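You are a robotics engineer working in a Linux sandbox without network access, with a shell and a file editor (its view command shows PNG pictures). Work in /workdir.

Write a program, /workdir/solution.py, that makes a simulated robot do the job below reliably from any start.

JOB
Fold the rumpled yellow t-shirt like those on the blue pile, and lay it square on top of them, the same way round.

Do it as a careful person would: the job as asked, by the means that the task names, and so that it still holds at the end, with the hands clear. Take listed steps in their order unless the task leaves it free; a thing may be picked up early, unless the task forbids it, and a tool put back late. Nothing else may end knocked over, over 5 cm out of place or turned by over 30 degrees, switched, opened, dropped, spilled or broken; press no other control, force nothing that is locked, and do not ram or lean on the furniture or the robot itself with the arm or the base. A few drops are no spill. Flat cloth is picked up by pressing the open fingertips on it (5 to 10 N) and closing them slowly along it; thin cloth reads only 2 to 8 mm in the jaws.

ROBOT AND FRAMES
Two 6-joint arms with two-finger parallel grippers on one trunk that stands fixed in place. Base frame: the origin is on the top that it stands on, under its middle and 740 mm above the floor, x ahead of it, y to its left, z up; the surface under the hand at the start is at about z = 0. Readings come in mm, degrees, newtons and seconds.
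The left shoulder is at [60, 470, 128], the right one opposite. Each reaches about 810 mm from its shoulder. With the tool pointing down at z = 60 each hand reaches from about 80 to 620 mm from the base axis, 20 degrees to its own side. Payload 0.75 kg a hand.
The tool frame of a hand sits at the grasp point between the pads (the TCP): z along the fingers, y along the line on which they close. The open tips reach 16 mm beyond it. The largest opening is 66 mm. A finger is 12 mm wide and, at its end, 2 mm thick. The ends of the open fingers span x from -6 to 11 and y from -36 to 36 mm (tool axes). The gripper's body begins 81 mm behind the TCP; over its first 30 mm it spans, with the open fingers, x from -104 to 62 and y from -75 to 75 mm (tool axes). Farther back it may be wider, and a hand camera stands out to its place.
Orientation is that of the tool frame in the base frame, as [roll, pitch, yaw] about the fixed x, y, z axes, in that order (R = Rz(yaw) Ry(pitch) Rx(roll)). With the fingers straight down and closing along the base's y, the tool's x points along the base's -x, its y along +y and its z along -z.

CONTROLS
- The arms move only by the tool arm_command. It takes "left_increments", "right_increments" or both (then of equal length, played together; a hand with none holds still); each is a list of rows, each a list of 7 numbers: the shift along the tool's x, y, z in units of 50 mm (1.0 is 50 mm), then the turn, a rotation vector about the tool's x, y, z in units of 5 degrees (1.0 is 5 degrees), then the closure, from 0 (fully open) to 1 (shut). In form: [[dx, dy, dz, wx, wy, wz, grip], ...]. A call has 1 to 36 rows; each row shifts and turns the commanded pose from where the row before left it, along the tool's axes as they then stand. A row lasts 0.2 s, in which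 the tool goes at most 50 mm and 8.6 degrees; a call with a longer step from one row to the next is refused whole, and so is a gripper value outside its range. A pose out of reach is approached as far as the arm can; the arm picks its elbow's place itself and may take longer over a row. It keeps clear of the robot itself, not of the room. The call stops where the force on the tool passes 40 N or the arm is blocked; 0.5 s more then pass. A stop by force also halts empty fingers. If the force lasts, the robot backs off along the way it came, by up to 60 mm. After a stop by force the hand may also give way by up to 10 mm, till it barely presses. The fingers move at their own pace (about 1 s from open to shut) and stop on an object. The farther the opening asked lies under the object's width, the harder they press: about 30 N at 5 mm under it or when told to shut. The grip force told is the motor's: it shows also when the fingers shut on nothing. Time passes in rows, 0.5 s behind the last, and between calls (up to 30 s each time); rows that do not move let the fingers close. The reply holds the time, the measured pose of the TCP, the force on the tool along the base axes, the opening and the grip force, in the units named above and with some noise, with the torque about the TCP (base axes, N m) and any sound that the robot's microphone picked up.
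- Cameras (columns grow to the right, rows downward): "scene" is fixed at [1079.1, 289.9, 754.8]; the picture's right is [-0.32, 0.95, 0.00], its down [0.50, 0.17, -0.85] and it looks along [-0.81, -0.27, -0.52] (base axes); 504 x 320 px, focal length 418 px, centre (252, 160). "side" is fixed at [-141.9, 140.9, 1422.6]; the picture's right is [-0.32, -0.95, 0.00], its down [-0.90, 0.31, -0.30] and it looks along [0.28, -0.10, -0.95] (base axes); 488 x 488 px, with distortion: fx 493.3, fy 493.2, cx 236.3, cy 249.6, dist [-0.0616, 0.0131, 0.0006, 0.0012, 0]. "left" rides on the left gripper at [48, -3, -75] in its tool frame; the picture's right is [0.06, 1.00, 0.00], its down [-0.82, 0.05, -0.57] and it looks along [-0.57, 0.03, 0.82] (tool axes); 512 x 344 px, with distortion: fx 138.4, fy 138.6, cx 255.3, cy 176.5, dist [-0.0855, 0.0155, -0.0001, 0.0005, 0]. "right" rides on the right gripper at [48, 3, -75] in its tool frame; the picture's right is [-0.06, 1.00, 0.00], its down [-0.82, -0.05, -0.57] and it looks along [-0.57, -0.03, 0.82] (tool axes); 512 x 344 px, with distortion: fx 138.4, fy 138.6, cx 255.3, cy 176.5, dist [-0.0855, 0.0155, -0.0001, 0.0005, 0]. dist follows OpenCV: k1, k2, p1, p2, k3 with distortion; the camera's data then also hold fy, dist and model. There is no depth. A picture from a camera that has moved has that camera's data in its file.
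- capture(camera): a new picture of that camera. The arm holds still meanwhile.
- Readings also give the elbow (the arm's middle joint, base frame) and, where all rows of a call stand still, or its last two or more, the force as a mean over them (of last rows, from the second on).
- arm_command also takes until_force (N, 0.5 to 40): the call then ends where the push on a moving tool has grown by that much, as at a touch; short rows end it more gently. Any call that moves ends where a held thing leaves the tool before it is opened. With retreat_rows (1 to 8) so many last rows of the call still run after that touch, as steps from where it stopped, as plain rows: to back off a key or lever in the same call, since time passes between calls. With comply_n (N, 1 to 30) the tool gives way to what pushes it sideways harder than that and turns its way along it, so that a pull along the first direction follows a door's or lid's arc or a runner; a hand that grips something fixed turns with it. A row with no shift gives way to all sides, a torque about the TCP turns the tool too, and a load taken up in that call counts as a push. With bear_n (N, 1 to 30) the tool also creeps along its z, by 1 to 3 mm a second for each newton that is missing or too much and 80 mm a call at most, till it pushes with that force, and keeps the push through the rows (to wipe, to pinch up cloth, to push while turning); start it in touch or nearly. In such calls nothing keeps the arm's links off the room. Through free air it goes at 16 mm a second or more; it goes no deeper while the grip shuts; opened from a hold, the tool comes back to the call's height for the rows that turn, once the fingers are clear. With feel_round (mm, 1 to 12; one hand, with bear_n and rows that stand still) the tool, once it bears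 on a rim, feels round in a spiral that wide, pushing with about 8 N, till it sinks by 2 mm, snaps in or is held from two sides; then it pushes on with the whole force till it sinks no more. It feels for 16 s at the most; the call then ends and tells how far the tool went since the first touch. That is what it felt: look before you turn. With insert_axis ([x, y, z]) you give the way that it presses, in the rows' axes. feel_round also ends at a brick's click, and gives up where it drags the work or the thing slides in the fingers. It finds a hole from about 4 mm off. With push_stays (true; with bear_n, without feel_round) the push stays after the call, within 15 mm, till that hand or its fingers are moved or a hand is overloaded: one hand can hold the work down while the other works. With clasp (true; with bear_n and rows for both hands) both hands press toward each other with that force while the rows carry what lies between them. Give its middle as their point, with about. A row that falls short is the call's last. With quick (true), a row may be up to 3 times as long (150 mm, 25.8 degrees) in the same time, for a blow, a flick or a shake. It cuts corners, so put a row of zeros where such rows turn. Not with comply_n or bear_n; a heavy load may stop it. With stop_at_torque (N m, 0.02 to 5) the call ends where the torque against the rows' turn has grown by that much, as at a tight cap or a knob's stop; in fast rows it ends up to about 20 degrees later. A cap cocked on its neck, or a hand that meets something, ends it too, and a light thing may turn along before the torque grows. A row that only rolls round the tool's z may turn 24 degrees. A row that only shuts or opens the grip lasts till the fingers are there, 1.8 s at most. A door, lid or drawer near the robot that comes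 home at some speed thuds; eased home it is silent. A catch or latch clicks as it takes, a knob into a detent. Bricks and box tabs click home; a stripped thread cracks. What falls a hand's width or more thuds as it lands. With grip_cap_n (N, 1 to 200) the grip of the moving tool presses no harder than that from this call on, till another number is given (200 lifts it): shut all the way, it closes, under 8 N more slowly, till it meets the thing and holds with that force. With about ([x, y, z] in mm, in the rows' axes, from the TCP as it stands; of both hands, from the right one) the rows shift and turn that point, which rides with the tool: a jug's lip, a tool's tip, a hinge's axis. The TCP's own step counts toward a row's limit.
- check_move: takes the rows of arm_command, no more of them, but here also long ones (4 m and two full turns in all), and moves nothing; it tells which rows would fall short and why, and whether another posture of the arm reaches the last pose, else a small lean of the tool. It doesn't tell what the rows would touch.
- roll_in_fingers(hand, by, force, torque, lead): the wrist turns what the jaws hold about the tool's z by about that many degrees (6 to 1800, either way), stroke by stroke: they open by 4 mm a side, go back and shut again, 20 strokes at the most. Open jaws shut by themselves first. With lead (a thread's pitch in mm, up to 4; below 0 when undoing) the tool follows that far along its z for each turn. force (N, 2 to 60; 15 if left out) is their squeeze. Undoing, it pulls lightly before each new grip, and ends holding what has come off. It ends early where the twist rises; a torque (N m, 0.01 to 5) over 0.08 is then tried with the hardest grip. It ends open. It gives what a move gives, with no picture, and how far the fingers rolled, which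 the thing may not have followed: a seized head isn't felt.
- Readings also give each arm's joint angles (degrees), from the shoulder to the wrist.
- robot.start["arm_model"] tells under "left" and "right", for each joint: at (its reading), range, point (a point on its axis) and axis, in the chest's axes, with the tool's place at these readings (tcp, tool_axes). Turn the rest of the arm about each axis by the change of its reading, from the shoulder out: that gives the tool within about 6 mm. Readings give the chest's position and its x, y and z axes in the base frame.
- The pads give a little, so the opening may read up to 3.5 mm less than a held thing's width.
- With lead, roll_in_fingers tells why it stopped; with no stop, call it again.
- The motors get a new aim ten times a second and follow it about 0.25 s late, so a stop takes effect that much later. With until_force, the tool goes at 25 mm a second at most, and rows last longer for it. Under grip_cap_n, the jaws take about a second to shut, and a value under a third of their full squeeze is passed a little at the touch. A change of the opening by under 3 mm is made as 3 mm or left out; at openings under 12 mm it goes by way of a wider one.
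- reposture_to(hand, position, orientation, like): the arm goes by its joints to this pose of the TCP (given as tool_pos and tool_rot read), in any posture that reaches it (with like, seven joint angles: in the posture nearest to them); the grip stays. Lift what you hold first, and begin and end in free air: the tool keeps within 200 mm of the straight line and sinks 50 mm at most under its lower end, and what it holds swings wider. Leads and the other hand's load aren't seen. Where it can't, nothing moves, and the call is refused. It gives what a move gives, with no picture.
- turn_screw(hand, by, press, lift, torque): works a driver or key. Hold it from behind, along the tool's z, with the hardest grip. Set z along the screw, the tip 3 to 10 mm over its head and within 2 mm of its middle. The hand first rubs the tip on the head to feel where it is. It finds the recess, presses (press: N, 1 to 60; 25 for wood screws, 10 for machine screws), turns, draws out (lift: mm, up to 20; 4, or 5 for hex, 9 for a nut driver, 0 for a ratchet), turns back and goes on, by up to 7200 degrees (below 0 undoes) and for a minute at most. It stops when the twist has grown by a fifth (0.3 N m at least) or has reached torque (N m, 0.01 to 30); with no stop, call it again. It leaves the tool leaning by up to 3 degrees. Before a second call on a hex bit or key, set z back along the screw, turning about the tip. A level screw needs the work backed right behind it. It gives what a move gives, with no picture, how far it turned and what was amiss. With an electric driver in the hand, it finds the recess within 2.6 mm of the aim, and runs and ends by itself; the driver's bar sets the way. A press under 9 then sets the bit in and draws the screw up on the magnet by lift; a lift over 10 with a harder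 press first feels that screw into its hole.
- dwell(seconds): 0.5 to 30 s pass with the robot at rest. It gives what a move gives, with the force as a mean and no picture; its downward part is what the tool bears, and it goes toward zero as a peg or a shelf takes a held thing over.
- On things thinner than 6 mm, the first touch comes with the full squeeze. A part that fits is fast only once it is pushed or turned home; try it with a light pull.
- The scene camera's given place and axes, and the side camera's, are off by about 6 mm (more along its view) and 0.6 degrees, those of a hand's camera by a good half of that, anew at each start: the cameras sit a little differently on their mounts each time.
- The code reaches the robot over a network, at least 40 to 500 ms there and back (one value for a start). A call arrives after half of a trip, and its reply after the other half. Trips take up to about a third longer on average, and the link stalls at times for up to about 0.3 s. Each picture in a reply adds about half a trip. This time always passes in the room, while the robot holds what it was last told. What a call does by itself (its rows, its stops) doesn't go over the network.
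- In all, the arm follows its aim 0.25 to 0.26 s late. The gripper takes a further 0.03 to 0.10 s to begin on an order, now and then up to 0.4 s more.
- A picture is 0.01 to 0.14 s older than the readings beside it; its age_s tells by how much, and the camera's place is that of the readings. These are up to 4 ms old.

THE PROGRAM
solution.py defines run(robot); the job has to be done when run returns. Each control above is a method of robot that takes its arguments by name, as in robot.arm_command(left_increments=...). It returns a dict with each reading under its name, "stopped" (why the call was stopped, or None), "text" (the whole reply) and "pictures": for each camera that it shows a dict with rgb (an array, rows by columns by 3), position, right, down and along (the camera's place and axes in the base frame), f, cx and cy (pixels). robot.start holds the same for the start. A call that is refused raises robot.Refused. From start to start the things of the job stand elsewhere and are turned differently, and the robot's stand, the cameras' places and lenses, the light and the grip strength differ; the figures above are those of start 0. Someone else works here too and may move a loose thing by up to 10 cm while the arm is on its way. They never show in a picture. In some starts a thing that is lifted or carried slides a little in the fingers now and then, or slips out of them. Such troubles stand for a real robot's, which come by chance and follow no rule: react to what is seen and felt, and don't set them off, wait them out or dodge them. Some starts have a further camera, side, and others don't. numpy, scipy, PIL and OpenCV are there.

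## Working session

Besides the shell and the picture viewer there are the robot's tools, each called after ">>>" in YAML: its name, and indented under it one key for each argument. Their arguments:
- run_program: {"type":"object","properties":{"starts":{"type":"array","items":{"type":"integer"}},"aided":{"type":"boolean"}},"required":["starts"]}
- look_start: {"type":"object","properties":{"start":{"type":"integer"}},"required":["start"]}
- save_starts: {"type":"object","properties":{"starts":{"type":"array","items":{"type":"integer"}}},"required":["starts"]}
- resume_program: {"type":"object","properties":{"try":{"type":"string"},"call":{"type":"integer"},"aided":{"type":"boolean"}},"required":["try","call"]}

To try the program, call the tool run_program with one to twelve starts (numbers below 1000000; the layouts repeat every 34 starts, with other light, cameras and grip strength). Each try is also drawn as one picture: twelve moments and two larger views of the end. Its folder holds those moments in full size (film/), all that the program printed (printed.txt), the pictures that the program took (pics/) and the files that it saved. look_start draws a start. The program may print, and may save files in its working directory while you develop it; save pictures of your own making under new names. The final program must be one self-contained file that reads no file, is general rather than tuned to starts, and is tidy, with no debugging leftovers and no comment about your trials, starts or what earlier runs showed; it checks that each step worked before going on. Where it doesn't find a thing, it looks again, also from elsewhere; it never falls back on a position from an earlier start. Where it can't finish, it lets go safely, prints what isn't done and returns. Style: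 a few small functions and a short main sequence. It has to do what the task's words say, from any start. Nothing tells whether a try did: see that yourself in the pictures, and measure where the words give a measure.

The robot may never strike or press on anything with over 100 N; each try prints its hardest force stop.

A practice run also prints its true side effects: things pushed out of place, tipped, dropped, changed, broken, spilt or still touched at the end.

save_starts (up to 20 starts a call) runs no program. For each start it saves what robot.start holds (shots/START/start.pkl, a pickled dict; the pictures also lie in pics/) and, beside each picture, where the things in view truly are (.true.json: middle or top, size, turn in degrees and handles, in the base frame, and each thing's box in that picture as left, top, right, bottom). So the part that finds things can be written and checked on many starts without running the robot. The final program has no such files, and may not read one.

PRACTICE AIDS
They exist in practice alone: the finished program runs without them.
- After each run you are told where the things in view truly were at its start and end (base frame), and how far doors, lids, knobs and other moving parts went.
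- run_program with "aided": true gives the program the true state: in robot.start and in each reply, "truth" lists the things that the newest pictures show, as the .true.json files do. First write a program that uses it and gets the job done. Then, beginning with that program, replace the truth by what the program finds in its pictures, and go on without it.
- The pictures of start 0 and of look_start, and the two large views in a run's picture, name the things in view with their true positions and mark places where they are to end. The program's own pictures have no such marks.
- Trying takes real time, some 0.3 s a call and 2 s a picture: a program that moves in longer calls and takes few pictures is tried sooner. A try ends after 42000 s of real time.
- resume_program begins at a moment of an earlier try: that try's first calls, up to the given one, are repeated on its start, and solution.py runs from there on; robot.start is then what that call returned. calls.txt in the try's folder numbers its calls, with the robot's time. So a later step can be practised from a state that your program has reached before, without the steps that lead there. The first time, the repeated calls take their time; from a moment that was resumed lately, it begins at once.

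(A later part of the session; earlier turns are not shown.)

```bash
cd /workdir; cat dev/p0_dev.py dev/p1_arms.py dev/p2_sight.py
```

```text
import os as _os, time as _time, json as _json, traceback as _tb
import numpy as np, cv2
_T0 = _time.time()
_LOG = open("log.txt", "a")
START = int(_os.getcwd().split("start")[-1].split("_")[0]) if "start" in _os.getcwd() else -1
RESUMED = False
_N = [0]; TRUTH = {}; LAST = [None, None]; _MOS = [None, None]
def log(*a):
    print("[%5.0f]" % (_time.time() - _T0), *a, file=_LOG, flush=True)
def note_truth(r):
    for x in r.get("truth", []) or []:
        if "yellow" in x["name"]: TRUTH["shirt"] = x
        if "blue" in x["name"] and x["centre"][2] > 20: TRUTH["pile"] = x
        if "blue" in x["name"] and x["centre"][2] < 20: TRUTH["lower"] = x["centre"][:2] + [x["yaw"]]
    return r
def log_reading(r, aim, hands):
    note_truth(r)
    s = "t=%.1f" % r["t"]
    for h in hands:
        s += " | %s %s e%s w%.1f F%s" % (h[0], np.round(r[h + "_tool_pos"]).astype(int).tolist(), np.round(np.array(r[h + "_tool_pos"]) - aim[h][0]).astype(int).tolist(), r[h + "_gripper_width"], np.round(r[h + "_wrist_force"]).astype(int).tolist())
    extra = [l for l in r["text"].split("\n") if l and not l.startswith(("t:", "left_", "right_", "chest", "left joints", "right joints", "stops so"))]
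    log(s, r["stopped"] or "", [e for e in extra if e != r["stopped"]] or "")
def save(tag, rgb):
    _N[0] += 1; log("saved", _N[0], tag)
    cv2.imwrite("d%03d_%s.jpg" % (_N[0], tag), np.ascontiguousarray(rgb[..., ::-1]), [cv2.IMWRITE_JPEG_QUALITY, 92])
def mark(img, xy, col=(255, 0, 0), r=4):
    cv2.circle(img, tuple(int(v) for v in np.round(to_cell(np.asarray(xy)[:2]))), r, col, 1, cv2.LINE_AA)
def draw(img, poly, col):
    cv2.polylines(img, [np.round(to_cell(poly)).astype(np.int32)], True, col, 1)
def mark_truth(img):
    t = TRUTH.get("shirt")
    if t:
        for p, c in zip(t["own_corners"] + [t["neck"]], [(0, 0, 255), (0, 160, 255), (255, 0, 255), (160, 0, 160), (0, 0, 0)]):
            mark(img, p, c, 2); mark(img, p, c, 1)
        log("truth", t["own_corners"], t["neck"], t.get("lies_open"), t.get("top_z"))
def rgb_of(view):
    return np.ascontiguousarray(np.clip(view.top * 190, 0, 255).astype(np.uint8) * (view.sharpness > 0)[..., None])
def merge_picture(view, shift, votes, k):
    img = np.dstack([moved(c, shift) for c in np.moveaxis(rgb_of(view), 2, 0)]).astype(np.uint8)
    good = moved((view.known | grown(blob(view.yellow), 0)) & (view.sharpness > 0), shift) > 0
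    if k: img = np.where((good & ~_MOS[1])[..., None], img, _MOS[0]); good |= _MOS[1]; log("merged", k, shift)
    _MOS[:] = img, good
    return img
def show_shirt(tag, points=(), poly=None, text=""):
    img = np.ascontiguousarray(LAST[0]).copy(); mark_truth(img)
    for p in points: mark(img, p, (255, 0, 0), 5)
    if poly is not None: draw(img, poly, (0, 110, 0))
    img = img[70:370, 90:470].copy(); cv2.putText(img, text, (4, 292), 0, 0.6, (255, 0, 0), 2); save(tag, img)
def show_sight(view, mask, shift, pose):
    img = rgb_of(view); draw(img, outline(mask) + shift, (0, 110, 0)); mark_truth(img); p = pose[:2] + shift
    for s in (1, -1): mark(img, p + s * 22 * direction(pose[3] + 90), (255, 0, 0), 2)
    c, r = np.round(to_cell(p)).astype(int); img = np.pad(img, ((60, 60), (60, 60), (0, 0)))
    save("sight", cv2.resize(img[r:r + 120, c:c + 120], None, fx=2, fy=2, interpolation=cv2.INTER_CUBIC))
def snap(arms, tag):
    save(tag, arms.picture("scene")["rgb"]); t = TRUTH.get("shirt")
    if t: log("truth", t["own_corners"], t["neck"], t.get("lies_open"), t.get("top_z"))
P = dict(side=20, lean=17, taut=1.05, snaps=0, lower=0, slack=4, yaw=0)
def hang_snap(arms):
    for c in ("scene", "side"): save("hang" + c, arms.picture(c)["rgb"])
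    t = TRUTH.get("shirt"); log("hang", {h: (arms.measured(h)[0] + arms.measured(h)[1].apply([0, 0, 16])).round().tolist() for h in HANDS}, t["own_corners"], t["neck"])
VIEW = [None]
def show_laid(tag, view, frame):
    uu = np.dstack(np.meshgrid(np.arange(150, -150, -1.0), np.arange(140, -140, -1.0), indexing="ij")); c = to_cell(frame.origin + uu @ frame.axes).astype(np.float32)
    im = cv2.remap(rgb_of(view), c[..., 0], c[..., 1], cv2.INTER_CUBIC); cv2.rectangle(im, (140 - 88, 150 - 106), (140 + 88, 150 + 106), (255, 0, 0), 1); save(tag, im)
import cv2
import numpy as np
from scipy import ndimage
from scipy.spatial import ConvexHull
from scipy.spatial.transform import Rotation

cv2.setNumThreads(1)
HANDS = ("left", "right")
OTHER = {"left": "right", "right": "left"}
SIDE = {"left": 1, "right": -1}
SHOULDER = {h: np.array([60.0, 470.0 * SIDE[h], 128.0]) for h in HANDS}
UPPER_ARM, FOREARM, HAND = 306.0, 300.0, 216.0
DOWN = Rotation.from_euler("y", 180, degrees=True)
OPENING = 66.0
TIP = 16.0
BODY = np.array([(-95, 0, -108, 28), (-50, 0, -125, 28), (0, 50, -95, 26), (0, -50, -95, 26),
                 (45, 0, -80, 20), (0, 0, -145, 40), (0, 0, -200, 42)], float)
MAST_ROOM, BASE_ROOM = np.array([20, 30, 36, 36, 36, 36, 36]), 98


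class Trouble(Exception):
    """A step did not work."""


def unit(v):
    v = np.asarray(v, float)
    return v / (np.linalg.norm(v) + 1e-9)


def heading(v):
    return np.degrees(np.arctan2(v[1], v[0]))


def direction(angle):
    return np.array([np.cos(np.radians(angle)), np.sin(np.radians(angle))])


def wrap(angle, period=360):
    return (angle + period / 2) % period - period / 2


def azimuth(hand, p):
    return heading(np.asarray(p[:2]) - SHOULDER[hand][:2])


def radius(hand, p):
    return np.linalg.norm(np.asarray(p)[..., :2] - SHOULDER[hand][:2], axis=-1)


def reachable(hand, p, axis):
    """Whether the fingertips get to p with the fingers along axis (one or many)."""
    wrist = p - HAND * axis - SHOULDER[hand]
    span = np.linalg.norm(wrist, axis=-1)
    flat = np.linalg.norm(wrist[..., :2], axis=-1)
    bend = np.arccos(np.clip((span ** 2 + FOREARM ** 2 - UPPER_ARM ** 2) / (2 * span * FOREARM), -1, 1))
    rise = np.arctan2(wrist[..., 2], flat) - bend
    outward = (axis[..., :2] * wrist[..., :2]).sum(-1) / flat
    fold = np.degrees(np.arccos(np.clip(np.cos(rise) * outward + np.sin(rise) * axis[..., 2], -1, 1)))
    return (span < 588) & (fold < 116)


def attitude(hand, pose):
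    """Tool orientation for pose = (x, y, z, yaw, pitch, roll): clear of mast and arm base, leant out as reach needs."""
    inner, from_mast = -SIDE[hand], max(np.linalg.norm(pose[:2]), 60)
    most = 180 + inner * heading(pose) - np.degrees(np.arcsin(55 / from_mast)) + 2 * max(from_mast - 140, 0)
    pose = np.r_[pose[:3], inner * min(inner * pose[3], most), pose[4:]]
    hinge = np.append(direction(azimuth(hand, pose) - 90), 0)
    leans = Rotation.from_rotvec(np.arange(0, 125, 0.5)[:, None] * hinge, degrees=True)
    post, room = (SHOULDER[hand][:2], BASE_ROOM) if pose[1] * SIDE[hand] > 210 else (np.zeros(2), MAST_ROOM)
    for away in range(0, 50, 2):
        turn = Rotation.from_euler("ZYX", leaning(pose, heading(post - pose[:2]), away)[3:6] * [1, -1, 1], degrees=True) * DOWN
        good = reachable(hand, pose[:3], leans.apply(turn.apply([0, 0, 1])))
        turn = leans[int(good.argmax())] * turn
        body = pose[:3] + turn.apply(BODY[:, :3] - [0, 0, TIP])
        if good.any() and (np.linalg.norm(body[:, :2] - post, axis=1) - BODY[:, 3] > room).all():
            return turn
    raise Trouble("the %s hand cannot reach %s" % (hand, np.round(pose[:3])))


def at(xy, z, yaw, pitch=0.0, roll=0.0, gap=0.0):
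    return np.array([xy[0], xy[1], z, yaw, pitch, roll, gap], float)


def leaning(pose, toward, angle):
    """The pose with its fingers leant toward a heading."""
    return pose + np.r_[0, 0, 0, 0, angle * direction(toward - pose[3]), 0]


def room_between(places):
    """Millimetres between the bodies of the two hands."""
    left, right = (places[h][0] + places[h][1].apply(BODY[:, :3]) for h in HANDS)
    return (np.linalg.norm(left[:, None] - right, axis=2) - BODY[:, 3:] - BODY[:, 3]).min()


class Arms:
    """Drives both hands through waypoints (x, y, z, yaw, pitch, roll, gap)."""

    def __init__(self, robot):
        self.robot, self.reading = robot, robot.start
        self.aim, self.way = {}, {}
        for hand in HANDS:
            self.resync(hand)

    def measured(self, hand):
        return (np.array(self.reading[hand + "_tool_pos"], float),
                Rotation.from_euler("xyz", self.reading[hand + "_tool_rot"], degrees=True))

    def gap(self, hand):
        return self.reading[hand + "_gripper_width"]

    def resync(self, hand):
        p, turn = self.aim[hand] = self.measured(hand)
        yaw, pitch, roll = (turn * DOWN.inv()).as_euler("ZYX", degrees=True)
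        gap = 0 if self.reading[hand + "_grip_force"] > 5 or self.gap(hand) < 12 else self.gap(hand)
        tip = p + turn.apply([0, 0, TIP])
        self.way[hand] = at(tip, tip[2], azimuth(hand, p) + wrap(yaw - azimuth(hand, p)), -pitch, roll, gap)

    def track(self, steps, speed, spin):
        """Rows of poses for the hands that move, as long as the robot allows."""
        hands = [h for h in HANDS if any(h in s for s in steps)]
        way, last, rows = dict(self.way), dict(self.aim), []
        for step in steps:
            goal = {h: np.asarray(step.get(h, way[h]), float) for h in hands}
            pace = step.get("speed", speed) * 0.2
            size = max(max(np.linalg.norm((goal[h] - way[h])[:3]), 5 * np.abs(goal[h] - way[h])[3:6].max()) for h in hands)
            shares = np.linspace(0, 1, int(size / 25) + 2)
            cost, before = [0.0], last
            for share in shares[1:]:
                now = self.places({h: way[h] + share * (goal[h] - way[h]) for h in hands})
                cost.append(cost[-1] + 1e-6 + max(max(np.linalg.norm(now[h][0] - before[h][0]) / pace,
                            np.degrees((before[h][1].inv() * now[h][1]).magnitude()) / spin) for h in hands))
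                before = now
            count = max(int(np.ceil(cost[-1])), step.get("rows", 1))
            for share in np.interp(np.arange(1, count + 1) / count * cost[-1], cost, shares):
                between = {h: way[h] + share * (goal[h] - way[h]) for h in hands}
                last = self.places(between)
                rows.append((between, last))
            way.update(goal)
        return hands, rows

    def places(self, ways):
        """The tools' positions and orientations at the waypoints, leant apart where the hands would meet."""
        both = {**self.way, **ways}
        for lean in range(45):
            turns = {h: attitude(h, leaning(way, heading(both[OTHER[h]] - way), lean)) for h, way in ways.items()}
            places = {h: (ways[h][:3] - turn.apply([0, 0, TIP]), turn) for h, turn in turns.items()}
            if room_between({**self.aim, **places}) > 18:
                return places
        raise Trouble("the hands would meet")

    def move(self, *steps, speed=230, **options):
        """Plays the steps ({hand: waypoint}); False if the robot stopped on the way."""
        quick = 3 if options.get("quick") else 1
        hands, rows = self.track(steps, speed, 7.5 * quick)
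        increments = {h: [] for h in hands}
        aim = dict(self.aim)
        for way, poses in rows:
            spins = {h: (aim[h][1].inv() * poses[h][1]).as_rotvec(degrees=True) for h in hands}
            shifts = {h: poses[h][0] - aim[h][0] for h in hands}
            parts = int(max(max(np.linalg.norm(spins[h]) / 8.5, np.linalg.norm(shifts[h]) / 49.5) for h in hands) / quick) + 1
            for h in hands:
                for k in range(parts):
                    frame = aim[h][1] * Rotation.from_rotvec(spins[h] * k / parts, degrees=True)
                    row = np.r_[frame.inv().apply(shifts[h]) / 50 / parts, spins[h] / 5 / parts,
                                np.clip(1 - way[h][6] / OPENING, 0, 1)]
                    increments[h].append(row.tolist())
            aim.update(poses)
        for first in range(0, len(increments[hands[0]]), 36):
            chunk = {h + "_increments": increments[h][first:first + 36] for h in hands}
            self.reading = self.robot.arm_command(**chunk, **options)
            log_reading(self.reading, aim, hands)  # dev
            if self.reading["stopped"]:
                for h in hands:
                    self.resync(h)
                return False
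        self.aim = aim
        self.way.update(rows[-1][0])
        arrived = True
        for h in hands:
            error = self.measured(h)[0] - aim[h][0]
            if "bear_n" in options:
                self.aim[h] = (aim[h][0] + [0, 0, error[2] - 4], aim[h][1])
            elif np.linalg.norm(error) > 45:
                self.resync(h)
                arrived = False
            else:
                self.aim[h] = (aim[h][0] + 0.6 * error, aim[h][1])
        return arrived

    def shifted(self, hand, dx=0.0, dy=0.0, dz=0.0, gap=None):
        way = self.way[hand] + [dx, dy, dz, 0, 0, 0, 0]
        way[6] = way[6] if gap is None else gap
        return way

    def picture(self, camera):
        reply = self.robot.capture(camera=camera)
        note_truth(reply)  # dev
        return reply["pictures"][camera]


CELL = 2.5
X_TOP, Y_LEFT = 800.0, 700.0
GRID = np.dstack(np.meshgrid(np.arange(X_TOP, -200, -CELL), np.arange(Y_LEFT, -700, -CELL), indexing="ij")).astype(np.float32)


class Frame:
    """A place and heading on the table: frame(u, v) lies u along the heading and v to its left."""

    def __init__(self, origin, angle=0.0):
        self.origin, self.angle = np.asarray(origin, float), angle
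        self.axes = np.array([direction(angle), direction(angle + 90)])

    def __call__(self, *uv):
        return self.origin + np.squeeze(np.asarray(uv, float)) @ self.axes

    def local(self, points):
        return (points - self.origin) @ self.axes.T


def to_cell(xy):
    xy = np.asarray(xy, float)
    return np.stack([(Y_LEFT - xy[..., 1]) / CELL, (X_TOP - xy[..., 0]) / CELL], -1)


def distance(point):
    return np.linalg.norm(GRID - np.float32(point), axis=2)


def disc(reach):
    size = 2 * int(reach / CELL) + 1
    return cv2.getStructuringElement(cv2.MORPH_ELLIPSE, (size, size))


def grown(mask, by):
    return (cv2.dilate if by > 0 else cv2.erode)(mask.astype(np.uint8), disc(abs(by))) > 0


def opened(mask, by):
    return grown(grown(mask, -by), by)


def blob(mask):
    """The largest piece of a mask, without specks, cracks and holes."""
    labels = ndimage.label(opened(opened(opened(mask, 3), -8), 5))[0]
    return ndimage.binary_fill_holes(labels == 1 + np.bincount(labels.ravel(), minlength=2)[1:].argmax())


def depth(mask):
    """Millimetres inside the mask, negative outside."""
    inner, outer = (cv2.distanceTransform(m.astype(np.uint8), cv2.DIST_L2, 5) for m in (mask, ~mask))
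    return (inner - outer) * CELL


def outline(mask):
    cells = max(cv2.findContours(mask.astype(np.uint8), cv2.RETR_EXTERNAL, cv2.CHAIN_APPROX_NONE)[0], key=len)[:, 0]
    return GRID[cells[:, 1], cells[:, 0]].astype(float)


def painted(polygon):
    return cv2.fillPoly(np.zeros(GRID.shape[:2], np.uint8), [np.round(to_cell(polygon) * 4).astype(np.int32)], 1, shift=2) > 0


def project(picture, z):
    """Pixels at which a picture shows the grid at height z; far outside for cells that it can't show."""
    points = np.dstack([GRID, np.full(GRID.shape[:2], z, np.float32)])
    rays = (points - np.float32(picture["position"])) @ np.float32([picture["right"], picture["down"], picture["along"]]).T
    ahead = np.maximum(rays[..., 2], 1e-3)
    x, y = np.clip(rays[..., 0] / ahead, -9, 9), np.clip(rays[..., 1] / ahead, -9, 9)
    k1, k2, p1, p2, k3 = np.float32(picture.get("dist", np.zeros(5)))
    r2 = x * x + y * y
    gain = np.where(r2 < 6, 1 + r2 * (k1 + r2 * (k2 + r2 * k3)), 9)
    u = picture["cx"] + picture["f"] * (x * gain + 2 * p1 * x * y + p2 * (r2 + 2 * x * x))
    v = picture["cy"] + picture.get("fy", picture["f"]) * (y * gain + 2 * p2 * x * y + p1 * (r2 + 2 * y * y))
    return u.astype(np.float32), v.astype(np.float32)


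class View:
    """A picture laid on the plane at height z and sorted by colour."""

    def __init__(self, picture, camera, z):
        u, v = project(picture, z)
        rgb = np.ascontiguousarray(picture["rgb"])
        free = (u > 1) & (u < rgb.shape[1] - 2) & (v > 1) & (v < rgb.shape[0] - 2)
        if camera in HANDS:
            aside = np.abs(u - picture["cx"])
            free &= (v < 138 + 0.14 * aside) | ((aside < 0.3 * v - 15) & (v < 230))
        (u_down, u_right), (v_down, v_right) = np.gradient(u), np.gradient(v)
        self.sharpness = np.abs(u_down * v_right - u_right * v_down) * grown(free, -3)
        top = cv2.remap(rgb, u, v, cv2.INTER_CUBIC).astype(np.float32) + 3
        top /= self.table_colour(top)
        self.top = top  # dev
        r, g, b = np.moveaxis(top, 2, 0)
        self.light = top.min(2)
        tint = 1 - self.light / top.max(2)
        warmth = (np.minimum(r, g) - b) / top.max(2) * (g > 0.62 * r) * (g < 1.03 * r) * (r > 0.15)
        self.yellow = (warmth > 0.23) & grown(opened(warmth > 0.34, 3), 8)
        self.blue = (b > 1.6 * r) & (b > 1.15 * g) & (b > 0.35)
        self.red = (r > 1.7 * g) & (r > 1.5 * b) & (r > 0.45)
        self.green = (g > 1.2 * r) & (g > 1.05 * b) & (g > 0.25)
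        other = ((self.light < 0.5) | (tint > 0.35)) & ~self.yellow & ~self.blue
        self.known = (self.sharpness > 0.04) & ~grown(opened(other, 8), 5)

    def table_colour(self, top):
        near = (self.sharpness > 0.04) & (distance((200, 0)) < 560)
        pale = near & (top.min(2) > 0.72 * top.max(2))
        if pale.sum() < 200:
            return np.float32(200)
        bright = top[pale][:, 1]
        weight = np.cumsum(np.minimum(self.sharpness[pale], 3)[bright.argsort()])
        level = np.sort(bright)[np.searchsorted(weight, 0.8 * weight[-1])]
        return np.median(top[pale][np.abs(bright / level - 1) < 0.1], axis=0)

    def votes(self, mask):
        """+1 where the mask is, -1 where it isn't, 0 where the picture doesn't tell."""
        return (2 * mask.astype(np.float32) - 1) * self.known


def least_clash(votes, reference, slack):
    """The shift that makes one map of votes contradict another least, and in how many cells it then does."""
    room = int(slack / CELL)
    rows, columns = (slice(k.min(), k.max() + 1) for k in np.nonzero(votes))
    window = np.pad(reference, room)[rows.start:rows.stop + 2 * room, columns.start:columns.stop + 2 * room]
    shifts = np.dstack(np.mgrid[room:-room - 1:-1, room:-room - 1:-1]) * CELL
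    clash = sum(cv2.matchTemplate(np.float32(window * s < 0), np.float32(votes[rows, columns] * s > 0), cv2.TM_CCORR) for s in (1, -1))
    best = np.unravel_index((clash + 0.04 * (shifts ** 2).sum(2)).argmin(), clash.shape)
    return shifts[best], clash[best]


def moved(image, shift):
    column, row = -np.round(np.asarray(shift)[::-1] / CELL)
    return cv2.warpAffine(np.float32(image), np.float32([[1, 0, column], [0, 1, row]]), image.shape[::-1])


def box(mask, along):
    """The middle, heading and sides of the rectangle round a mask whose length lies nearest to along."""
    points = outline(mask)
    angle = along + wrap(cv2.minAreaRect(np.float32(points))[2] - along, 90)
    low, high = np.percentile(Frame((0, 0), angle).local(points), (6, 94), axis=0)
    return Frame(Frame((0, 0), angle)((low + high) / 2), angle), high - low + CELL
```

```bash
cd /workdir; cat dev/p3_room.py dev/p4_grip.py
```

```text
HALF_SHIRT = np.array([(0, 157), (259, 160), (245, 205), (330, 255), (388, 132), (423, 51), (406, 0)], float)
SHIRT = np.vstack([HALF_SHIRT, HALF_SHIRT[-2::-1] * [1, -1]])
CORNERS = np.array([(1, 1), (1, -1), (-1, -1), (-1, 1)], float)
PILE, PILE_TOP, FLAG = CORNERS * [106, 88], 41.0, (-3, -20)
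PARK = {h: at((260, 480 * SIDE[h]), 250, 0, gap=OPENING) for h in HANDS}


def view_pose(hand, target, height):
    """A pose from which the hand's camera has the target in the middle of its free view."""
    yaw = azimuth(hand, target)
    for pitch in range(0, 60, 3):
        xy = np.asarray(target) - direction(yaw) * (height * np.tan(np.radians(pitch)) - 45)
        axis = np.append(direction(yaw) * np.sin(np.radians(pitch)), -np.cos(np.radians(pitch)))
        if reachable(hand, np.append(xy, height), axis) and radius(hand, xy) < 730 - height:
            break
    return at(xy, height, yaw, pitch, gap=OPENING)


def look(arms, camera, z):
    return View(arms.picture(camera), camera, z)


def look_at(arms, target, height, z):
    """Looks at a place with the nearer hand, the other one parked."""
    hand = min(HANDS, key=lambda h: radius(h, target))
    arms.move({**PARK, hand: view_pose(hand, target, height)})
    return look(arms, hand, z)


def table_in(views):
    """The cells that most views show as table top, or as cloth lying on it."""
    votes = 0
    for view in views:
        covered = grown(opened(view.yellow | view.blue, 8), 30)
        votes += view.sharpness * np.where(covered, 0.3, view.votes(cv2.blur(view.light, (5, 5)) > 0.82))
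    return blob(opened(blob(votes > 0), 70))


def pile_in(view, near, collar=None):
    """The pile's mask and frame, heading to its collar: the print's red flag is nearer to that than its green."""
    colours = view.blue | view.red | view.green | (view.yellow if collar is not None else False)
    top = blob(colours & (view.sharpness > 0) & (distance(near) < 240))
    red, green = (GRID[colour & grown(top, -5)] for colour in (view.red, view.green))
    if collar is None and min(len(red), len(green)) > 30:
        collar = heading(red.mean(0) - green.mean(0))
    if top.sum() * CELL ** 2 < 28000 or collar is None:
        return top, None
    return top, box(top, collar)[0]


def refine(view, seen, mask, point, slack=60):
    """How far from where a mask has it a close view shows the part round a point."""
    votes = view.votes(seen) * (distance(point) < 110)
    if not (votes > 0).any():
        raise Trouble("the cloth is not where it was seen")
    return -least_clash(votes, np.where(mask, 1, -1), slack)[0]


class Room:
    """What is known of the table, and where on it the pile lies."""

    def __init__(self, arms):
        self.arms, self.pile = arms, None
        self.cameras = [c for c in ("side", "scene") if c in arms.robot.start["pictures"]]
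        self.cameras = ["side", "scene"] if arms.robot.start["t"] > 0 else self.cameras  # dev
        self.cameras = self.cameras[-1:] if START % 2 == 0 else self.cameras  # dev
        views = [look(arms, c, 0) for c in self.cameras]
        for poses in ({h: at((300, 380 * SIDE[h]), 380, 0, 8, gap=OPENING) for h in HANDS},
                      {h: view_pose(h, (280, 130 * SIDE[h]), 380) for h in HANDS}):
            arms.move(poses)
            views += [look(arms, h, 0) for h in HANDS]
        self.table = table_in(views)
        blue = blob((sum(v.sharpness * v.votes(v.blue) for v in views) > 0) & self.table)
        if not blue.any():
            raise Trouble("the blue pile was not found")
        self.find_pile(GRID[blue].mean(0))
        self.hem_hand, self.sleeve_hand = HANDS if self.pile.origin[1] > 0 else HANDS[::-1]
        self.far = SIDE[self.hem_hand]

    def find_pile(self, near, collar=None):
        """Measures the pile from above."""
        for height in (290, 330, 290):
            top, pile = pile_in(look_at(self.arms, near, height, PILE_TOP), near, collar)
            if pile and np.linalg.norm(pile.origin - near) < 35:
                log("pile", pile.origin.round(), round(pile.angle), TRUTH.get("pile", {}).get("centre"), TRUTH.get("pile", {}).get("yaw"), TRUTH.get("lower"))  # dev
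                self.pile = pile
                return pile
            near = GRID[top].mean(0) if top.any() else near
        raise Trouble("the blue pile could not be measured")

    def crowding(self, points):
        """Squared millimetres by which points come too near the table's edge, the pile or the robot."""
        free = depth(self.table & ~painted(self.pile(PILE * 1.08)) & (distance((0, 0)) > 55))
        cells = np.moveaxis(to_cell(points)[..., ::-1], -1, 0)
        return np.maximum(20 - ndimage.map_coordinates(free, cells, order=0, mode="nearest"), 0) ** 2

    def cost(self, frame, shape, effort):
        shape = np.asarray(shape, float)
        body = [shape.mean(0) + size * (p + share * (q - p) - shape.mean(0))
                for p, q in zip(shape, np.roll(shape, 1, 0)) for share in np.arange(0, 1, 45 / np.linalg.norm(q - p)) for size in (1, 0.7)]
        return self.crowding(np.array([frame(p) for p in body])).sum(0) + effort(frame)

    def plan(self, angles, shape, effort):
        """The frame that keeps a shape on free table and asks the least effort of the arms."""
        origins = GRID[::5, ::5].reshape(-1, 2)
        origins = origins[(origins[:, 0] > 0) & (origins[:, 0] < 600) & (np.abs(origins[:, 1]) < 420)]
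        costs = np.array([self.cost(Frame(origins, a), shape, effort) + 2 * (a - np.mean(angles)) ** 2 for a in angles])
        turn, place = np.unravel_index(costs.argmin(), costs.shape)
        log("plan", origins[place], angles[turn], round(costs.min()))  # dev
        return Frame(origins[place], angles[turn])

    def find_shirt(self, z=3.0):
        """The shirt's mask, and whether its print shows; the hands look where the fixed cameras can't."""
        self.arms.move(PARK)
        around = grown(self.table, 50)
        votes, unseen, printed = np.zeros(around.shape, np.float32), np.ones(around.shape, bool), np.zeros(around.shape, bool)
        places = [(280, 150), (280, -150), (150, 280), (150, -280)]
        view, cameras = look(self.arms, self.cameras[0], z), self.cameras[1:]
        for _ in range(7):
            new = view.votes(view.yellow) * around
            shift = least_clash(new, votes, 45)[0] if ((new > 0) & (votes > 0)).sum() > 800 else (0, 0)
            votes = np.where(votes != 0, votes, moved(new, shift))
            printed |= moved((view.red | view.green) & (view.sharpness > 0), shift) > 0
            picture = merge_picture(view, shift, votes, _)  # dev
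            shirt = blob(votes > 0)
            hidden = opened(grown(shirt, 15) & ~shirt & (votes == 0) & unseen & around, 4)
            found = shirt.sum() * CELL ** 2 > 12000
            if found and hidden.sum() < 70:
                break
            if cameras:
                view = look(self.arms, cameras.pop(), z)
            elif found or places:
                target = GRID[hidden][np.argsort(GRID[hidden][:, 1])[hidden.sum() // 2]] if found else places.pop(0)
                view = look_at(self.arms, target, 330, z)
                unseen &= (view.sharpness < 0.15) & (distance(target) > 60)
        if not found:
            raise Trouble("the yellow shirt was not found")
        LAST[:] = [picture, shirt]  # dev
        log("print", (opened(printed, 3) & grown(shirt, -10)).sum())  # dev
        return shirt, (opened(printed, 3) & grown(shirt, -10)).sum() > 50


def strain(hand, points, limit):
    """Squared millimetres by which points lie outside a hand's easy reach."""
    reach, x = radius(hand, points), points[..., 0]
    cramped = np.maximum(200 - reach, 0) + np.maximum(115 - np.where(points[..., 1] * SIDE[hand] < 0, x, np.linalg.norm(points, axis=-1)), 0)
    return np.maximum(reach - limit, 0) ** 2 + 9 * cramped ** 2 + np.maximum(30 - x, 0) ** 2 + 1e-3 * (reach - 450) ** 2


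def strains(*pairs):
    """The effort of taking the pairs (first, second, limit) with left and right hand, and the other way round."""
    return [sum(strain(one, first, limit) + strain(OTHER[one], second, limit) for first, second, limit in pairs) for one in HANDS]


def share_out(*pairs):
    """The hands for the first and the second points of the pairs."""
    return HANDS if np.argmin(strains(*pairs)) == 0 else HANDS[::-1]


def grip_pose(hand, point, closing, z=0.0):
    """The least turned and leant pose that sets both fingertips level at a point."""
    base = azimuth(hand, point)
    wanted = wrap(closing - 90 - base, 180)
    options = [(abs(wanted) * (1 - share) + 0.5 * pitch, base + wanted * share, pitch)
               for share in np.linspace(0, 1, 10) for pitch in range(0, 50, 2)]
    for _, yaw, pitch in sorted(options):
        axis = np.append(direction(yaw) * np.sin(np.radians(pitch)), -np.cos(np.radians(pitch)))
        if reachable(hand, np.append(point + 6 * direction(base), z + 12), axis):
            return at(point, z, yaw, pitch)
    raise Trouble("a part of the shirt lies out of reach")


def backed(hand, pose, back, ahead=0.0, gap=OPENING):
    """The pose drawn back along its fingers and moved toward where its camera looks."""
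    point = pose[:3] - attitude(hand, pose).apply([ahead, 0, back])
    point[:2] *= max(1, (20 + back) / np.linalg.norm(point[:2]))
    return np.r_[point, pose[3:6], gap]


def drive(arms, *steps, speed=220, **options):
    """Moves, and checks that the hands got there and that the shut ones still hold the shirt."""
    holding = [h for h in HANDS if arms.way[h][6] == 0]
    if not arms.move(*steps, speed=speed, **options):
        raise Trouble("a hand was held up")
    if any(arms.gap(h) < 0.6 for h in holding):
        raise Trouble("the shirt slipped out")


def sight(arms, mask, poses, z):
    """Corrects grip poses by what each hand's camera sees from just above them."""
    shifts = {h: np.zeros(2) for h in poses}
    for _ in range(3):
        aimed = {h: poses[h] + np.r_[shifts[h], np.zeros(5)] for h in poses}
        drive(arms, {h: backed(h, aimed[h], 105, 18) for h in poses})
        before = dict(shifts)
        for h in poses:
            view = look(arms, h, z)
            shifts[h] = shifts[h] + refine(view, view.yellow, moved(mask, shifts[h]) > 0, aimed[h][:2])
            show_sight(view, mask, shifts[h], poses[h])  # dev
        if all(np.linalg.norm(shifts[h] - before[h]) < 30 for h in poses):
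            break
    log("sight", shifts)  # dev
    return {h: poses[h] + np.r_[shifts[h], np.zeros(5)] for h in poses}


def close_on(arms, poses, gap, **press):
    """Sets the open fingertips on the cloth and closes them along it."""
    drive(arms, {h: backed(h, poses[h], 45, gap=gap) for h in poses}, {**{h: backed(h, poses[h], 2, gap=gap) for h in poses}, "speed": 70})
    if not arms.move({**{h: arms.shifted(h) for h in poses}, "rows": 2}, {h: arms.shifted(h, gap=0) for h in poses}, **press):
        arms.move({h: arms.shifted(h, gap=0) for h in poses})
    log("closed", {h: arms.gap(h) for h in poses})  # dev


def pinch(arms, mask, poses, gap=50, least=0.8):
    """Pinches the shirt at each hand's pose; a hand that misses tries again, wider, farther in and rolled a little."""
    inside = GRID[mask]
    for roll in (4, -8, 4, 0):
        close_on(arms, sight(arms, mask, poses, 3 + max(p[2] for p in poses.values())), gap, bear_n=7)
        missed = [h for h in poses if not least < arms.gap(h) < 25]
        if not missed:
            return
        release(arms, missed)
        poses, gap = {h: poses[h] + np.r_[5 * inward(inside, poses[h][:2]), 0, 0, 0, roll, 0] for h in missed}, gap + 6
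    raise Trouble("the shirt could not be pinched")


def release(arms, hands, gap=40):
    arms.move({h: arms.shifted(h, gap=gap) for h in hands}, {h: backed(h, arms.way[h], 40, gap=gap) for h in hands},
              {h: backed(h, arms.shifted(h, dz=60), 70, gap=gap) for h in hands})


def inward(inside, point):
    return unit(inside[np.linalg.norm(inside - point, axis=1) < 55].mean(0) - point)


def extreme(mask, toward, near=(0, 0), within=np.inf):
    """The outline's farthest point along a heading."""
    points = outline(mask)
    return points[np.argmax(points @ direction(toward) - 3 * np.maximum(np.linalg.norm(points - near, axis=1) - within, 0))]


def pinch_tip(arms, mask, hand, tip):
    way = inward(GRID[mask], tip)
    pinch(arms, mask, {hand: grip_pose(hand, tip + 18 * way, heading(way))}, 46)


def pinch_edge(arms, mask, corners):
    """Takes an edge by its two corners, the jaws closing across it."""
    across = heading(corners["left"] - corners["right"]) + 90
    pinch(arms, mask, {h: grip_pose(h, c + 18 * inward(GRID[mask], c), across) for h, c in corners.items()}, 40)
```

```bash
cd /workdir; cat dev/p5_spread.py dev/p6_fold.py
```

```text
HEM_GRIP, CUFF_GRIP = np.array([18.0, 149.0]), np.array([292.0, 220.0])
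CREASE = np.array([(24.0, 79.0), (384.0, 97.0)])
HALF_WIDTH = np.array([(30.0, 79.0), (350.0, 87.0)])
FOLDED_ONCE = np.vstack([HALF_SHIRT, [(423, -51), (406, -90), (0, -72)]])
STRIP_GRIP, HEM_GOAL, SPINE = 66.0, 342.0, 200.0
REACH = 610.0


def pick_up(arms, room, shirt):
    """Takes a fold of the shirt near its middle, from a heap without pressing it flat; gives the hand that has it."""
    heaped = shirt.sum() * CELL ** 2 < 55000
    for z, press in [(29, {})] * int(heaped) + [(4, {"bear_n": 7}), (4, {"bear_n": 9})]:
        view = look_at(arms, GRID[shirt].mean(0), 300, 20)
        if heaped:
            shirt = blob(view.yellow & (view.sharpness > 0) & grown(shirt, 130))
        if not (shirt & view.yellow).any():
            raise Trouble("the shirt is no longer where it was seen")
        inside = GRID[depth(shirt) > min(40, depth(shirt).max() - 3)]
        point = inside[np.linalg.norm(inside - GRID[shirt].mean(0), axis=1).argmin()]
        hand = room.hem_hand if radius(room.hem_hand, point) < 620 else room.sleeve_hand
        z += PILE_TOP * (np.abs(room.pile.local(point)) < PILE[0] + 30).all()
        pose = grip_pose(hand, point, azimuth(hand, point) + 90, z)
        arms.move({**PARK, hand: backed(hand, pose, 110)})
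        close_on(arms, {hand: pose}, OPENING, **press)
        if arms.gap(hand) > 1.5:
            return hand
        release(arms, [hand], OPENING)
    raise Trouble("the shirt could not be picked up")


def take_lowest(arms, room, holder, taker, length):
    """Hangs the shirt from one hand, trails it on the table and pinches its end."""
    for _ in range(3):
        reach = length + 50 if taker == holder else 320
        lane = room.plan(90 * SIDE[holder] + np.arange(-45, 46, 15), [(-50, 85), (-50, -85), (reach, -85), (reach, 85)],
                         lambda f: strain(holder, f(0, 0), 560) + strain(holder, f(length, 0), 540) + strain(taker, f(40, 0), 500) + strain(taker, f(160, 0), 600))
        yaw, stop = azimuth(holder, lane.origin), lane(length, 0)
        drive(arms, {holder: arms.shifted(holder, dz=120)}, {holder: at(lane.origin, length + 90, yaw), OTHER[holder]: PARK[OTHER[holder]]})
        drive(arms, {holder: at(lane(30, 0), length, yaw)}, {holder: at(stop, length / 3, (yaw + azimuth(holder, stop)) / 2)})
        if taker == holder:
            set_down(arms, holder)
        end = lane(80, 0)
        for height in (300, 170):
            arms.move({taker: view_pose(taker, end, height)})
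            view = look(arms, taker, 3)
            tail = blob(view.yellow & (view.sharpness > 0) & grown(room.table, 50))
            if not tail.any():
                raise Trouble("the shirt's end was not seen")
            end = extreme(tail, lane.angle + 180)
        if radius(taker, end) < REACH:
            return pinch_tip(arms, tail, taker, end)
        length = max(length + REACH - 50 - radius(taker, end), 200)
    raise Trouble("the shirt's end stayed out of reach")


def set_down(arms, hand):
    arms.move({hand: arms.shifted(hand, dz=min(0, 90 - arms.way[hand][2]))})
    release(arms, [hand], OPENING)


def span(arms):
    return np.linalg.norm(arms.way["left"][:3] - arms.way["right"][:3])


def lay(arms, line, width, rise, fall, lower=0.0):
    """Hangs the shirt from both hands, draws it back to a line by way of points (distance, height) and lets go.

    The left hand holds a point that much lower on the hanging shirt than the right.
    """
    turn = wrap(line.angle + 90 - heading(arms.way["left"] - arms.way["right"]))
    facing = {h: line.angle - 90 * SIDE[h] for h in HANDS}
    yaws = {h: facing[h] + np.clip(wrap(arms.way[h][3] + turn - facing[h]), -20, 20) for h in HANDS}
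    drops = {h: max(lower * SIDE[h], 0) for h in HANDS}

    def poses(out, z):
        ahead, down = direction(np.interp(z, (25, 250), (0, 90)))
        while True:
            step = {h: at(line(out + ahead * drops[h], SIDE[h] * width / 2), z - down * drops[h], yaws[h]) for h in HANDS}
            if out <= 0 or all(np.linalg.norm(step[h][:3] - SHOULDER[h]) < 745 for h in HANDS):
                return {h: leaning(step[h], line.angle, 25 * ahead) for h in HANDS}
            out -= 10

    drive(arms, {h: arms.shifted(h, dz=max(0, 110 - arms.way[h][2])) for h in HANDS}, *(poses(*p) for p in rise))
    drive(arms, *(poses(*p) for p in fall), poses(0, 25), speed=240)
    release(arms, HANDS)


def open_up(arms, room, shirt, cuff):
    """Gets a sleeve into one hand and the hem corner opposite into the other, and lays the shirt out from them."""
    hem, sleeve = room.hem_hand, room.sleeve_hand
    if cuff is None:
        take_lowest(arms, room, pick_up(arms, room, shirt), sleeve, 400)
        if arms.way[hem][6] == 0:
            set_down(arms, hem)
    else:
        arms.move({hem: PARK[hem]})
        pinch_tip(arms, shirt, sleeve, cuff)
    take_lowest(arms, room, sleeve, hem, 490)
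    log("span", span(arms))  # dev
    width = min(span(arms) + 10, 470)
    corner, free = (0, SIDE[hem] * width / 2), (320, SIDE[hem] * (width / 2 - 110))
    line = room.plan(np.arange(-35, 36, 5), [corner, free, (200, -SIDE[hem] * 90), (0, -corner[1])],
                     lambda f: strain(hem, f(corner), 560) + strain(sleeve, f(free), 590) + strain(sleeve, f(0, -corner[1]), 560))
    lay(arms, line, width, [(190, 400), (380, 400)], [(400, 310), (130, 130)])


def folding_effort(frame, far):
    """How hard it is for the arms to fold a shirt that lies in this frame."""
    lines = [(HEM_GRIP, CUFF_GRIP), (HEM_GRIP * [1, -1], (340, -180)), CREASE * [1, -1]]
    sides = sum(np.minimum(*strains((*(frame(np.multiply(p, [1, far])) for p in line), 600))) for line in lines)
    hem = np.minimum(*strains(*((frame(u, STRIP_GRIP), frame(u, -STRIP_GRIP), limit) for u, limit in ((18, 630), (HEM_GOAL, 700)))))
    return sides + hem + np.minimum(*strains((frame(SPINE, STRIP_GRIP), frame(SPINE, -STRIP_GRIP), 570)))


def folding_place(room):
    """Where to lay the shirt flat: with the collar away from the pile, so that the folded shirt is not in its way."""
    return room.plan(90 * SIDE[room.sleeve_hand] + np.arange(-20, 21, 5), SHIRT, lambda f: folding_effort(f, room.far))


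def lay_side(arms, room, place, shirt, corners):
    """Lifts the shirt by the hem corner and sleeve of one side and draws it flat toward the robot."""
    pinch_edge(arms, shirt, corners)
    width, lower = min(span(arms) + 8, 330) * direction(9)
    line = Frame(place(175, -180 * room.far), place.angle + 90 * room.far)
    lay(arms, line, width, [(260, 500)], [(510, 480), (410, 280), (270, 105)], room.far * lower)


def far_side(shirt):
    """The hem corner and upper sleeve edge of the farthest side that shows its armpit, a notch with a long and a short leg."""
    points, sides = outline(shirt), []
    hull = np.sort(ConvexHull(points).vertices)
    for first, last in zip(hull, np.roll(hull, -1)):
        bay = np.roll(points, -first, 0)[:(last - first) % len(points) + 1]
        along, across = np.abs(Frame(bay[0], heading(bay[-1] - bay[0])).local(bay).T)
        if across.max() > 28 and along[-1] > 130:
            end, cuff = (bay[0], bay[-1]) if along[across.argmax()] > along[-1] / 2 else (bay[-1], bay[0])
            armpit = Frame(bay[across.argmax()], heading(bay[across.argmax()] - end))
            side = np.sign(armpit.local(cuff)[1])
            hem = extreme(shirt, armpit.angle + 135 * side, armpit(-230, 0), 90)
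            sleeve = extreme(shirt, armpit.angle + 65 * side, armpit(60, 80 * side), 90)
            outward = side * armpit.axes[1, 0]
            if 235 < np.linalg.norm(hem - sleeve) < 385 and outward > -0.2 and min(hem[0], sleeve[0]) > 60:
                sides.append((outward, hem, extreme(shirt, armpit.angle, sleeve, 55)))
    return max(sides, key=lambda s: s[0])[1:] if sides else ()


def fit_shirt(shirt, place, far):
    """The frame (at the hem, heading to the collar) in which the shirt's middle and far side look most as if flat."""
    shape, points = FOLDED_ONCE * [1, far], GRID[shirt]

    def laid(angle):
        local = Frame((0, 0), angle).local(points)
        frame = Frame(Frame((0, 0), angle)(local[:, 0].mean() - 220, far * (np.percentile(far * local[:, 1], 85) - 140)), angle)
        model = painted(frame(shape))
        counts = painted(frame(np.array([(-60, -60), (480, -60), (480, 310), (-60, 310)]) * [1, far]))
        shift, clash = least_clash(np.where(model, 1, -1) * counts, np.where(shirt, 1, -1), 80)
        return 1 - clash / model.sum(), angle, Frame(frame.origin + shift, angle)

    rough = max(laid(place.angle + turn) for turn in range(-30, 31, 6))[1]
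    likeness, _, frame = max(laid(rough + turn) for turn in range(-4, 5))
    return frame, likeness


def side_corners(shirt, frame, side):
    """A side's hem corner and sleeve tip, and how far they lie from where a flat shirt has them."""
    places = frame(0, 157 * side), frame(330, 255 * side)
    corners = [extreme(shirt, frame.angle + side * turn, place, 110) for turn, place in zip((135, 70), places)]
    return corners, sum(np.linalg.norm(c - p) for c, p in zip(corners, places))


def edge(mask, frame, u, side):
    """How far to one side the mask reaches at u."""
    points = frame.local(GRID[mask])
    across = side * points[np.abs(points[:, 0] - u) < 8, 1]
    if not len(across):
        raise Trouble("the shirt does not lie as expected")
    return np.percentile(across, 98)


def turn_over(arms, room, place, shirt, frame, crease):
    """Lifts the shirt by the crease of its far side and draws it back: it lands turned over, that side folded in."""
    hands, across = (room.hem_hand, room.sleeve_hand), Frame(frame.origin, frame.angle + 90)
    ends = [-end * (edge(shirt, across, room.far * v, end) - inset) for end, v, inset in zip((1, -1), crease, (21, 13))]
    points = frame(np.c_[np.clip(ends, CREASE[:, 0] - 25, CREASE[:, 0] + 25), room.far * crease])
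    pinch(arms, shirt, {h: at(p, 0, frame.angle + 90 * (room.far - SIDE[h])) for h, p in zip(hands, points)}, 42, 2.8)
    line = Frame(place(205, -78 * room.far), place.angle + 92 * room.far)
    lay(arms, line, span(arms) + 4, [(250, 400)], [(450, 370), (360, 200), (220, 75)], 32 * room.far)


def fold_near_side(arms, room, place, crease):
    """Turns the spread shirt over till it lies smooth and face down with one side folded; gives its mask, and its frame if so.

    The crease (its distance from the middle at hem and shoulder) is corrected by how each fold comes out.
    """
    face_up = True
    for turns in range(7):
        shirt, printed = room.find_shirt()
        frame, likeness = fit_shirt(shirt, place, room.far)
        face_up, off = printed or not face_up, side_corners(shirt, frame, room.far)[1]
        log("state", round(likeness, 3), "up" if face_up else "down", round(off), turns, frame.origin.round(), wrap(frame.angle))  # dev
        show_shirt("state", list(frame(CREASE * [1, room.far])), frame(FOLDED_ONCE * [1, room.far]), "%.2f %s %d n%d" % (likeness, "up" if face_up else "down", off, turns))  # dev
        if likeness < 0.89 or off > 85:
            break
        if turns and likeness > 0.94 and off < 45:
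            short = np.array([v - edge(shirt, frame, u, -room.far) for u, v in HALF_WIDTH])
            log("crease", crease.round(), (HALF_WIDTH[:, 1] - short).round())  # dev
            if not face_up and (np.abs(short) < np.array([17, 11]) + turns).all():
                return shirt, frame
            crease[:] = CREASE[:, 1] + np.clip(crease + 0.7 * short - CREASE[:, 1], -18, 18)
        if turns < 6:
            turn_over(arms, room, place, shirt, frame, crease)
    return shirt, None


def spread_out(arms, room):
    """Works on the shirt till it lies face down at the folding place, flat but for its folded near side."""
    place, shirt = folding_place(room), room.find_shirt()[0]
    crease, lays, cuff = CREASE[:, 1].copy(), 0, None
    if RESUMED:  # dev
        return shirt, fit_shirt(shirt, place, room.far)[0]  # dev
    while arms.reading["t"] < TIME_LIMIT:
        side = zip((room.hem_hand, room.sleeve_hand), far_side(shirt) if shirt.sum() * CELL ** 2 > 55000 else ())
        corners = {h: c for h, c in side if radius(h, c) < REACH + 20}
        log("state", "side", "", len(corners), round(shirt.sum() * CELL ** 2 / 1000))  # dev
        show_shirt("state", list(corners.values()))  # dev
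        if len(corners) == 2 and (corners["left"] - corners["right"])[1] > 0 and lays < 3:
            lay_side(arms, room, place, shirt, corners)
            shirt, frame = fold_near_side(arms, room, place, crease)
            if frame:
                return shirt, frame
            lays += 1
        else:
            cuff = corners.get(room.sleeve_hand) if cuff is None else None
            open_up(arms, room, shirt, cuff)
            shirt, lays = room.find_shirt()[0], 0
    raise Trouble("the shirt could not be laid flat in time")


def fold_side(arms, room, shirt, frame):
    """Folds the far side in, by its hem corner and the tip of its sleeve, and strokes their edges down."""
    hands, far = (room.hem_hand, room.sleeve_hand), room.far
    tip = frame.local(side_corners(shirt, frame, far)[0][1])[0]
    grips = [(u, edge(shirt, frame, u, far) - 7) for u in (20, np.clip(tip, 310, 350) - 12)]
    creases = [v + np.clip(v - edge(shirt, frame, u, -far), -7, 7) for u, v in HALF_WIDTH]
    pinch(arms, shirt, {h: grip_pose(h, frame(u, far * v), frame.angle + 90) for h, (u, v) in zip(hands, grips)}, 36)
    travels = {h: frame(stretch, -2 * far * (v - gathered - crease)) - frame.origin
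               for h, (_, v), crease, stretch, gathered in zip(hands, grips, creases, (-4, 14), (16, 7))}
    start = dict(arms.way)

    def over(share, rise, beyond=0, gap=0):
        return {h: at(start[h][:2] + share * travel + beyond * unit(travel), max(20, rise * np.linalg.norm(travel)), start[h][3], gap=gap)
                for h, travel in travels.items()}

    drive(arms, *(over(*p) for p in ((0.1, 0.2), (0.27, 0.35), (0.5, 0.43), (0.73, 0.35), (0.9, 0.2), (1, 0))), speed=200)
    arms.move(over(1, 0, gap=24), over(1, 0, 40, 24), speed=100)
    release(arms, HANDS, 24)


def fold_hem(arms, room, angle):
    """Folds the strip in two, carrying the hem by its corners to the shoulders; gives where it then lies."""
    strip = room.find_shirt(6)[0]
    middle, size = box(strip, angle)
    show_shirt("strip", [], middle(CORNERS * size / 2), "%d x %d" % tuple(size))  # dev
    log("strip", size.round(), middle.origin.round(), middle.angle)  # dev
    if not (370 < size[0] < 450 and 150 < size[1] < 225):
        raise Trouble("the sides did not stay folded")
    frame = Frame(middle(-size[0] / 2, 0), middle.angle)
    corners = [frame(12, s * (edge(strip, frame, 24, s) - 7)) for s in (1, -1)]
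    centre = (edge(strip, frame, HEM_GOAL, 1) - edge(strip, frame, HEM_GOAL, -1)) / 2
    goals = [frame(HEM_GOAL, centre + s * np.linalg.norm(corners[0] - corners[1]) / 2) for s in (1, -1)]
    hands = share_out((*corners, 640), (*goals, 710))
    toward = {h: frame.angle - 90 * s for h, s in zip(hands, (1, -1))}
    pinch(arms, strip, {h: leaning(grip_pose(h, c, frame.angle + 90), toward[h], 6) for h, c in zip(hands, corners)}, 40, 1.8)
    start, travels = dict(arms.way), dict(zip(hands, np.subtract(goals, corners)))
    drive(arms, *({h: leaning(at(start[h][:2] + share * travels[h], z, start[h][3]), toward[h], 10) for h in HANDS}
                  for share, z in ((0.07, 55), (0.27, 112), (0.5, 125), (0.73, 110), (0.92, 70), (1, 42))), speed=200)
    release(arms, HANDS, 36)
    return Frame(frame(size[0] - 112, 0), frame.angle)
```

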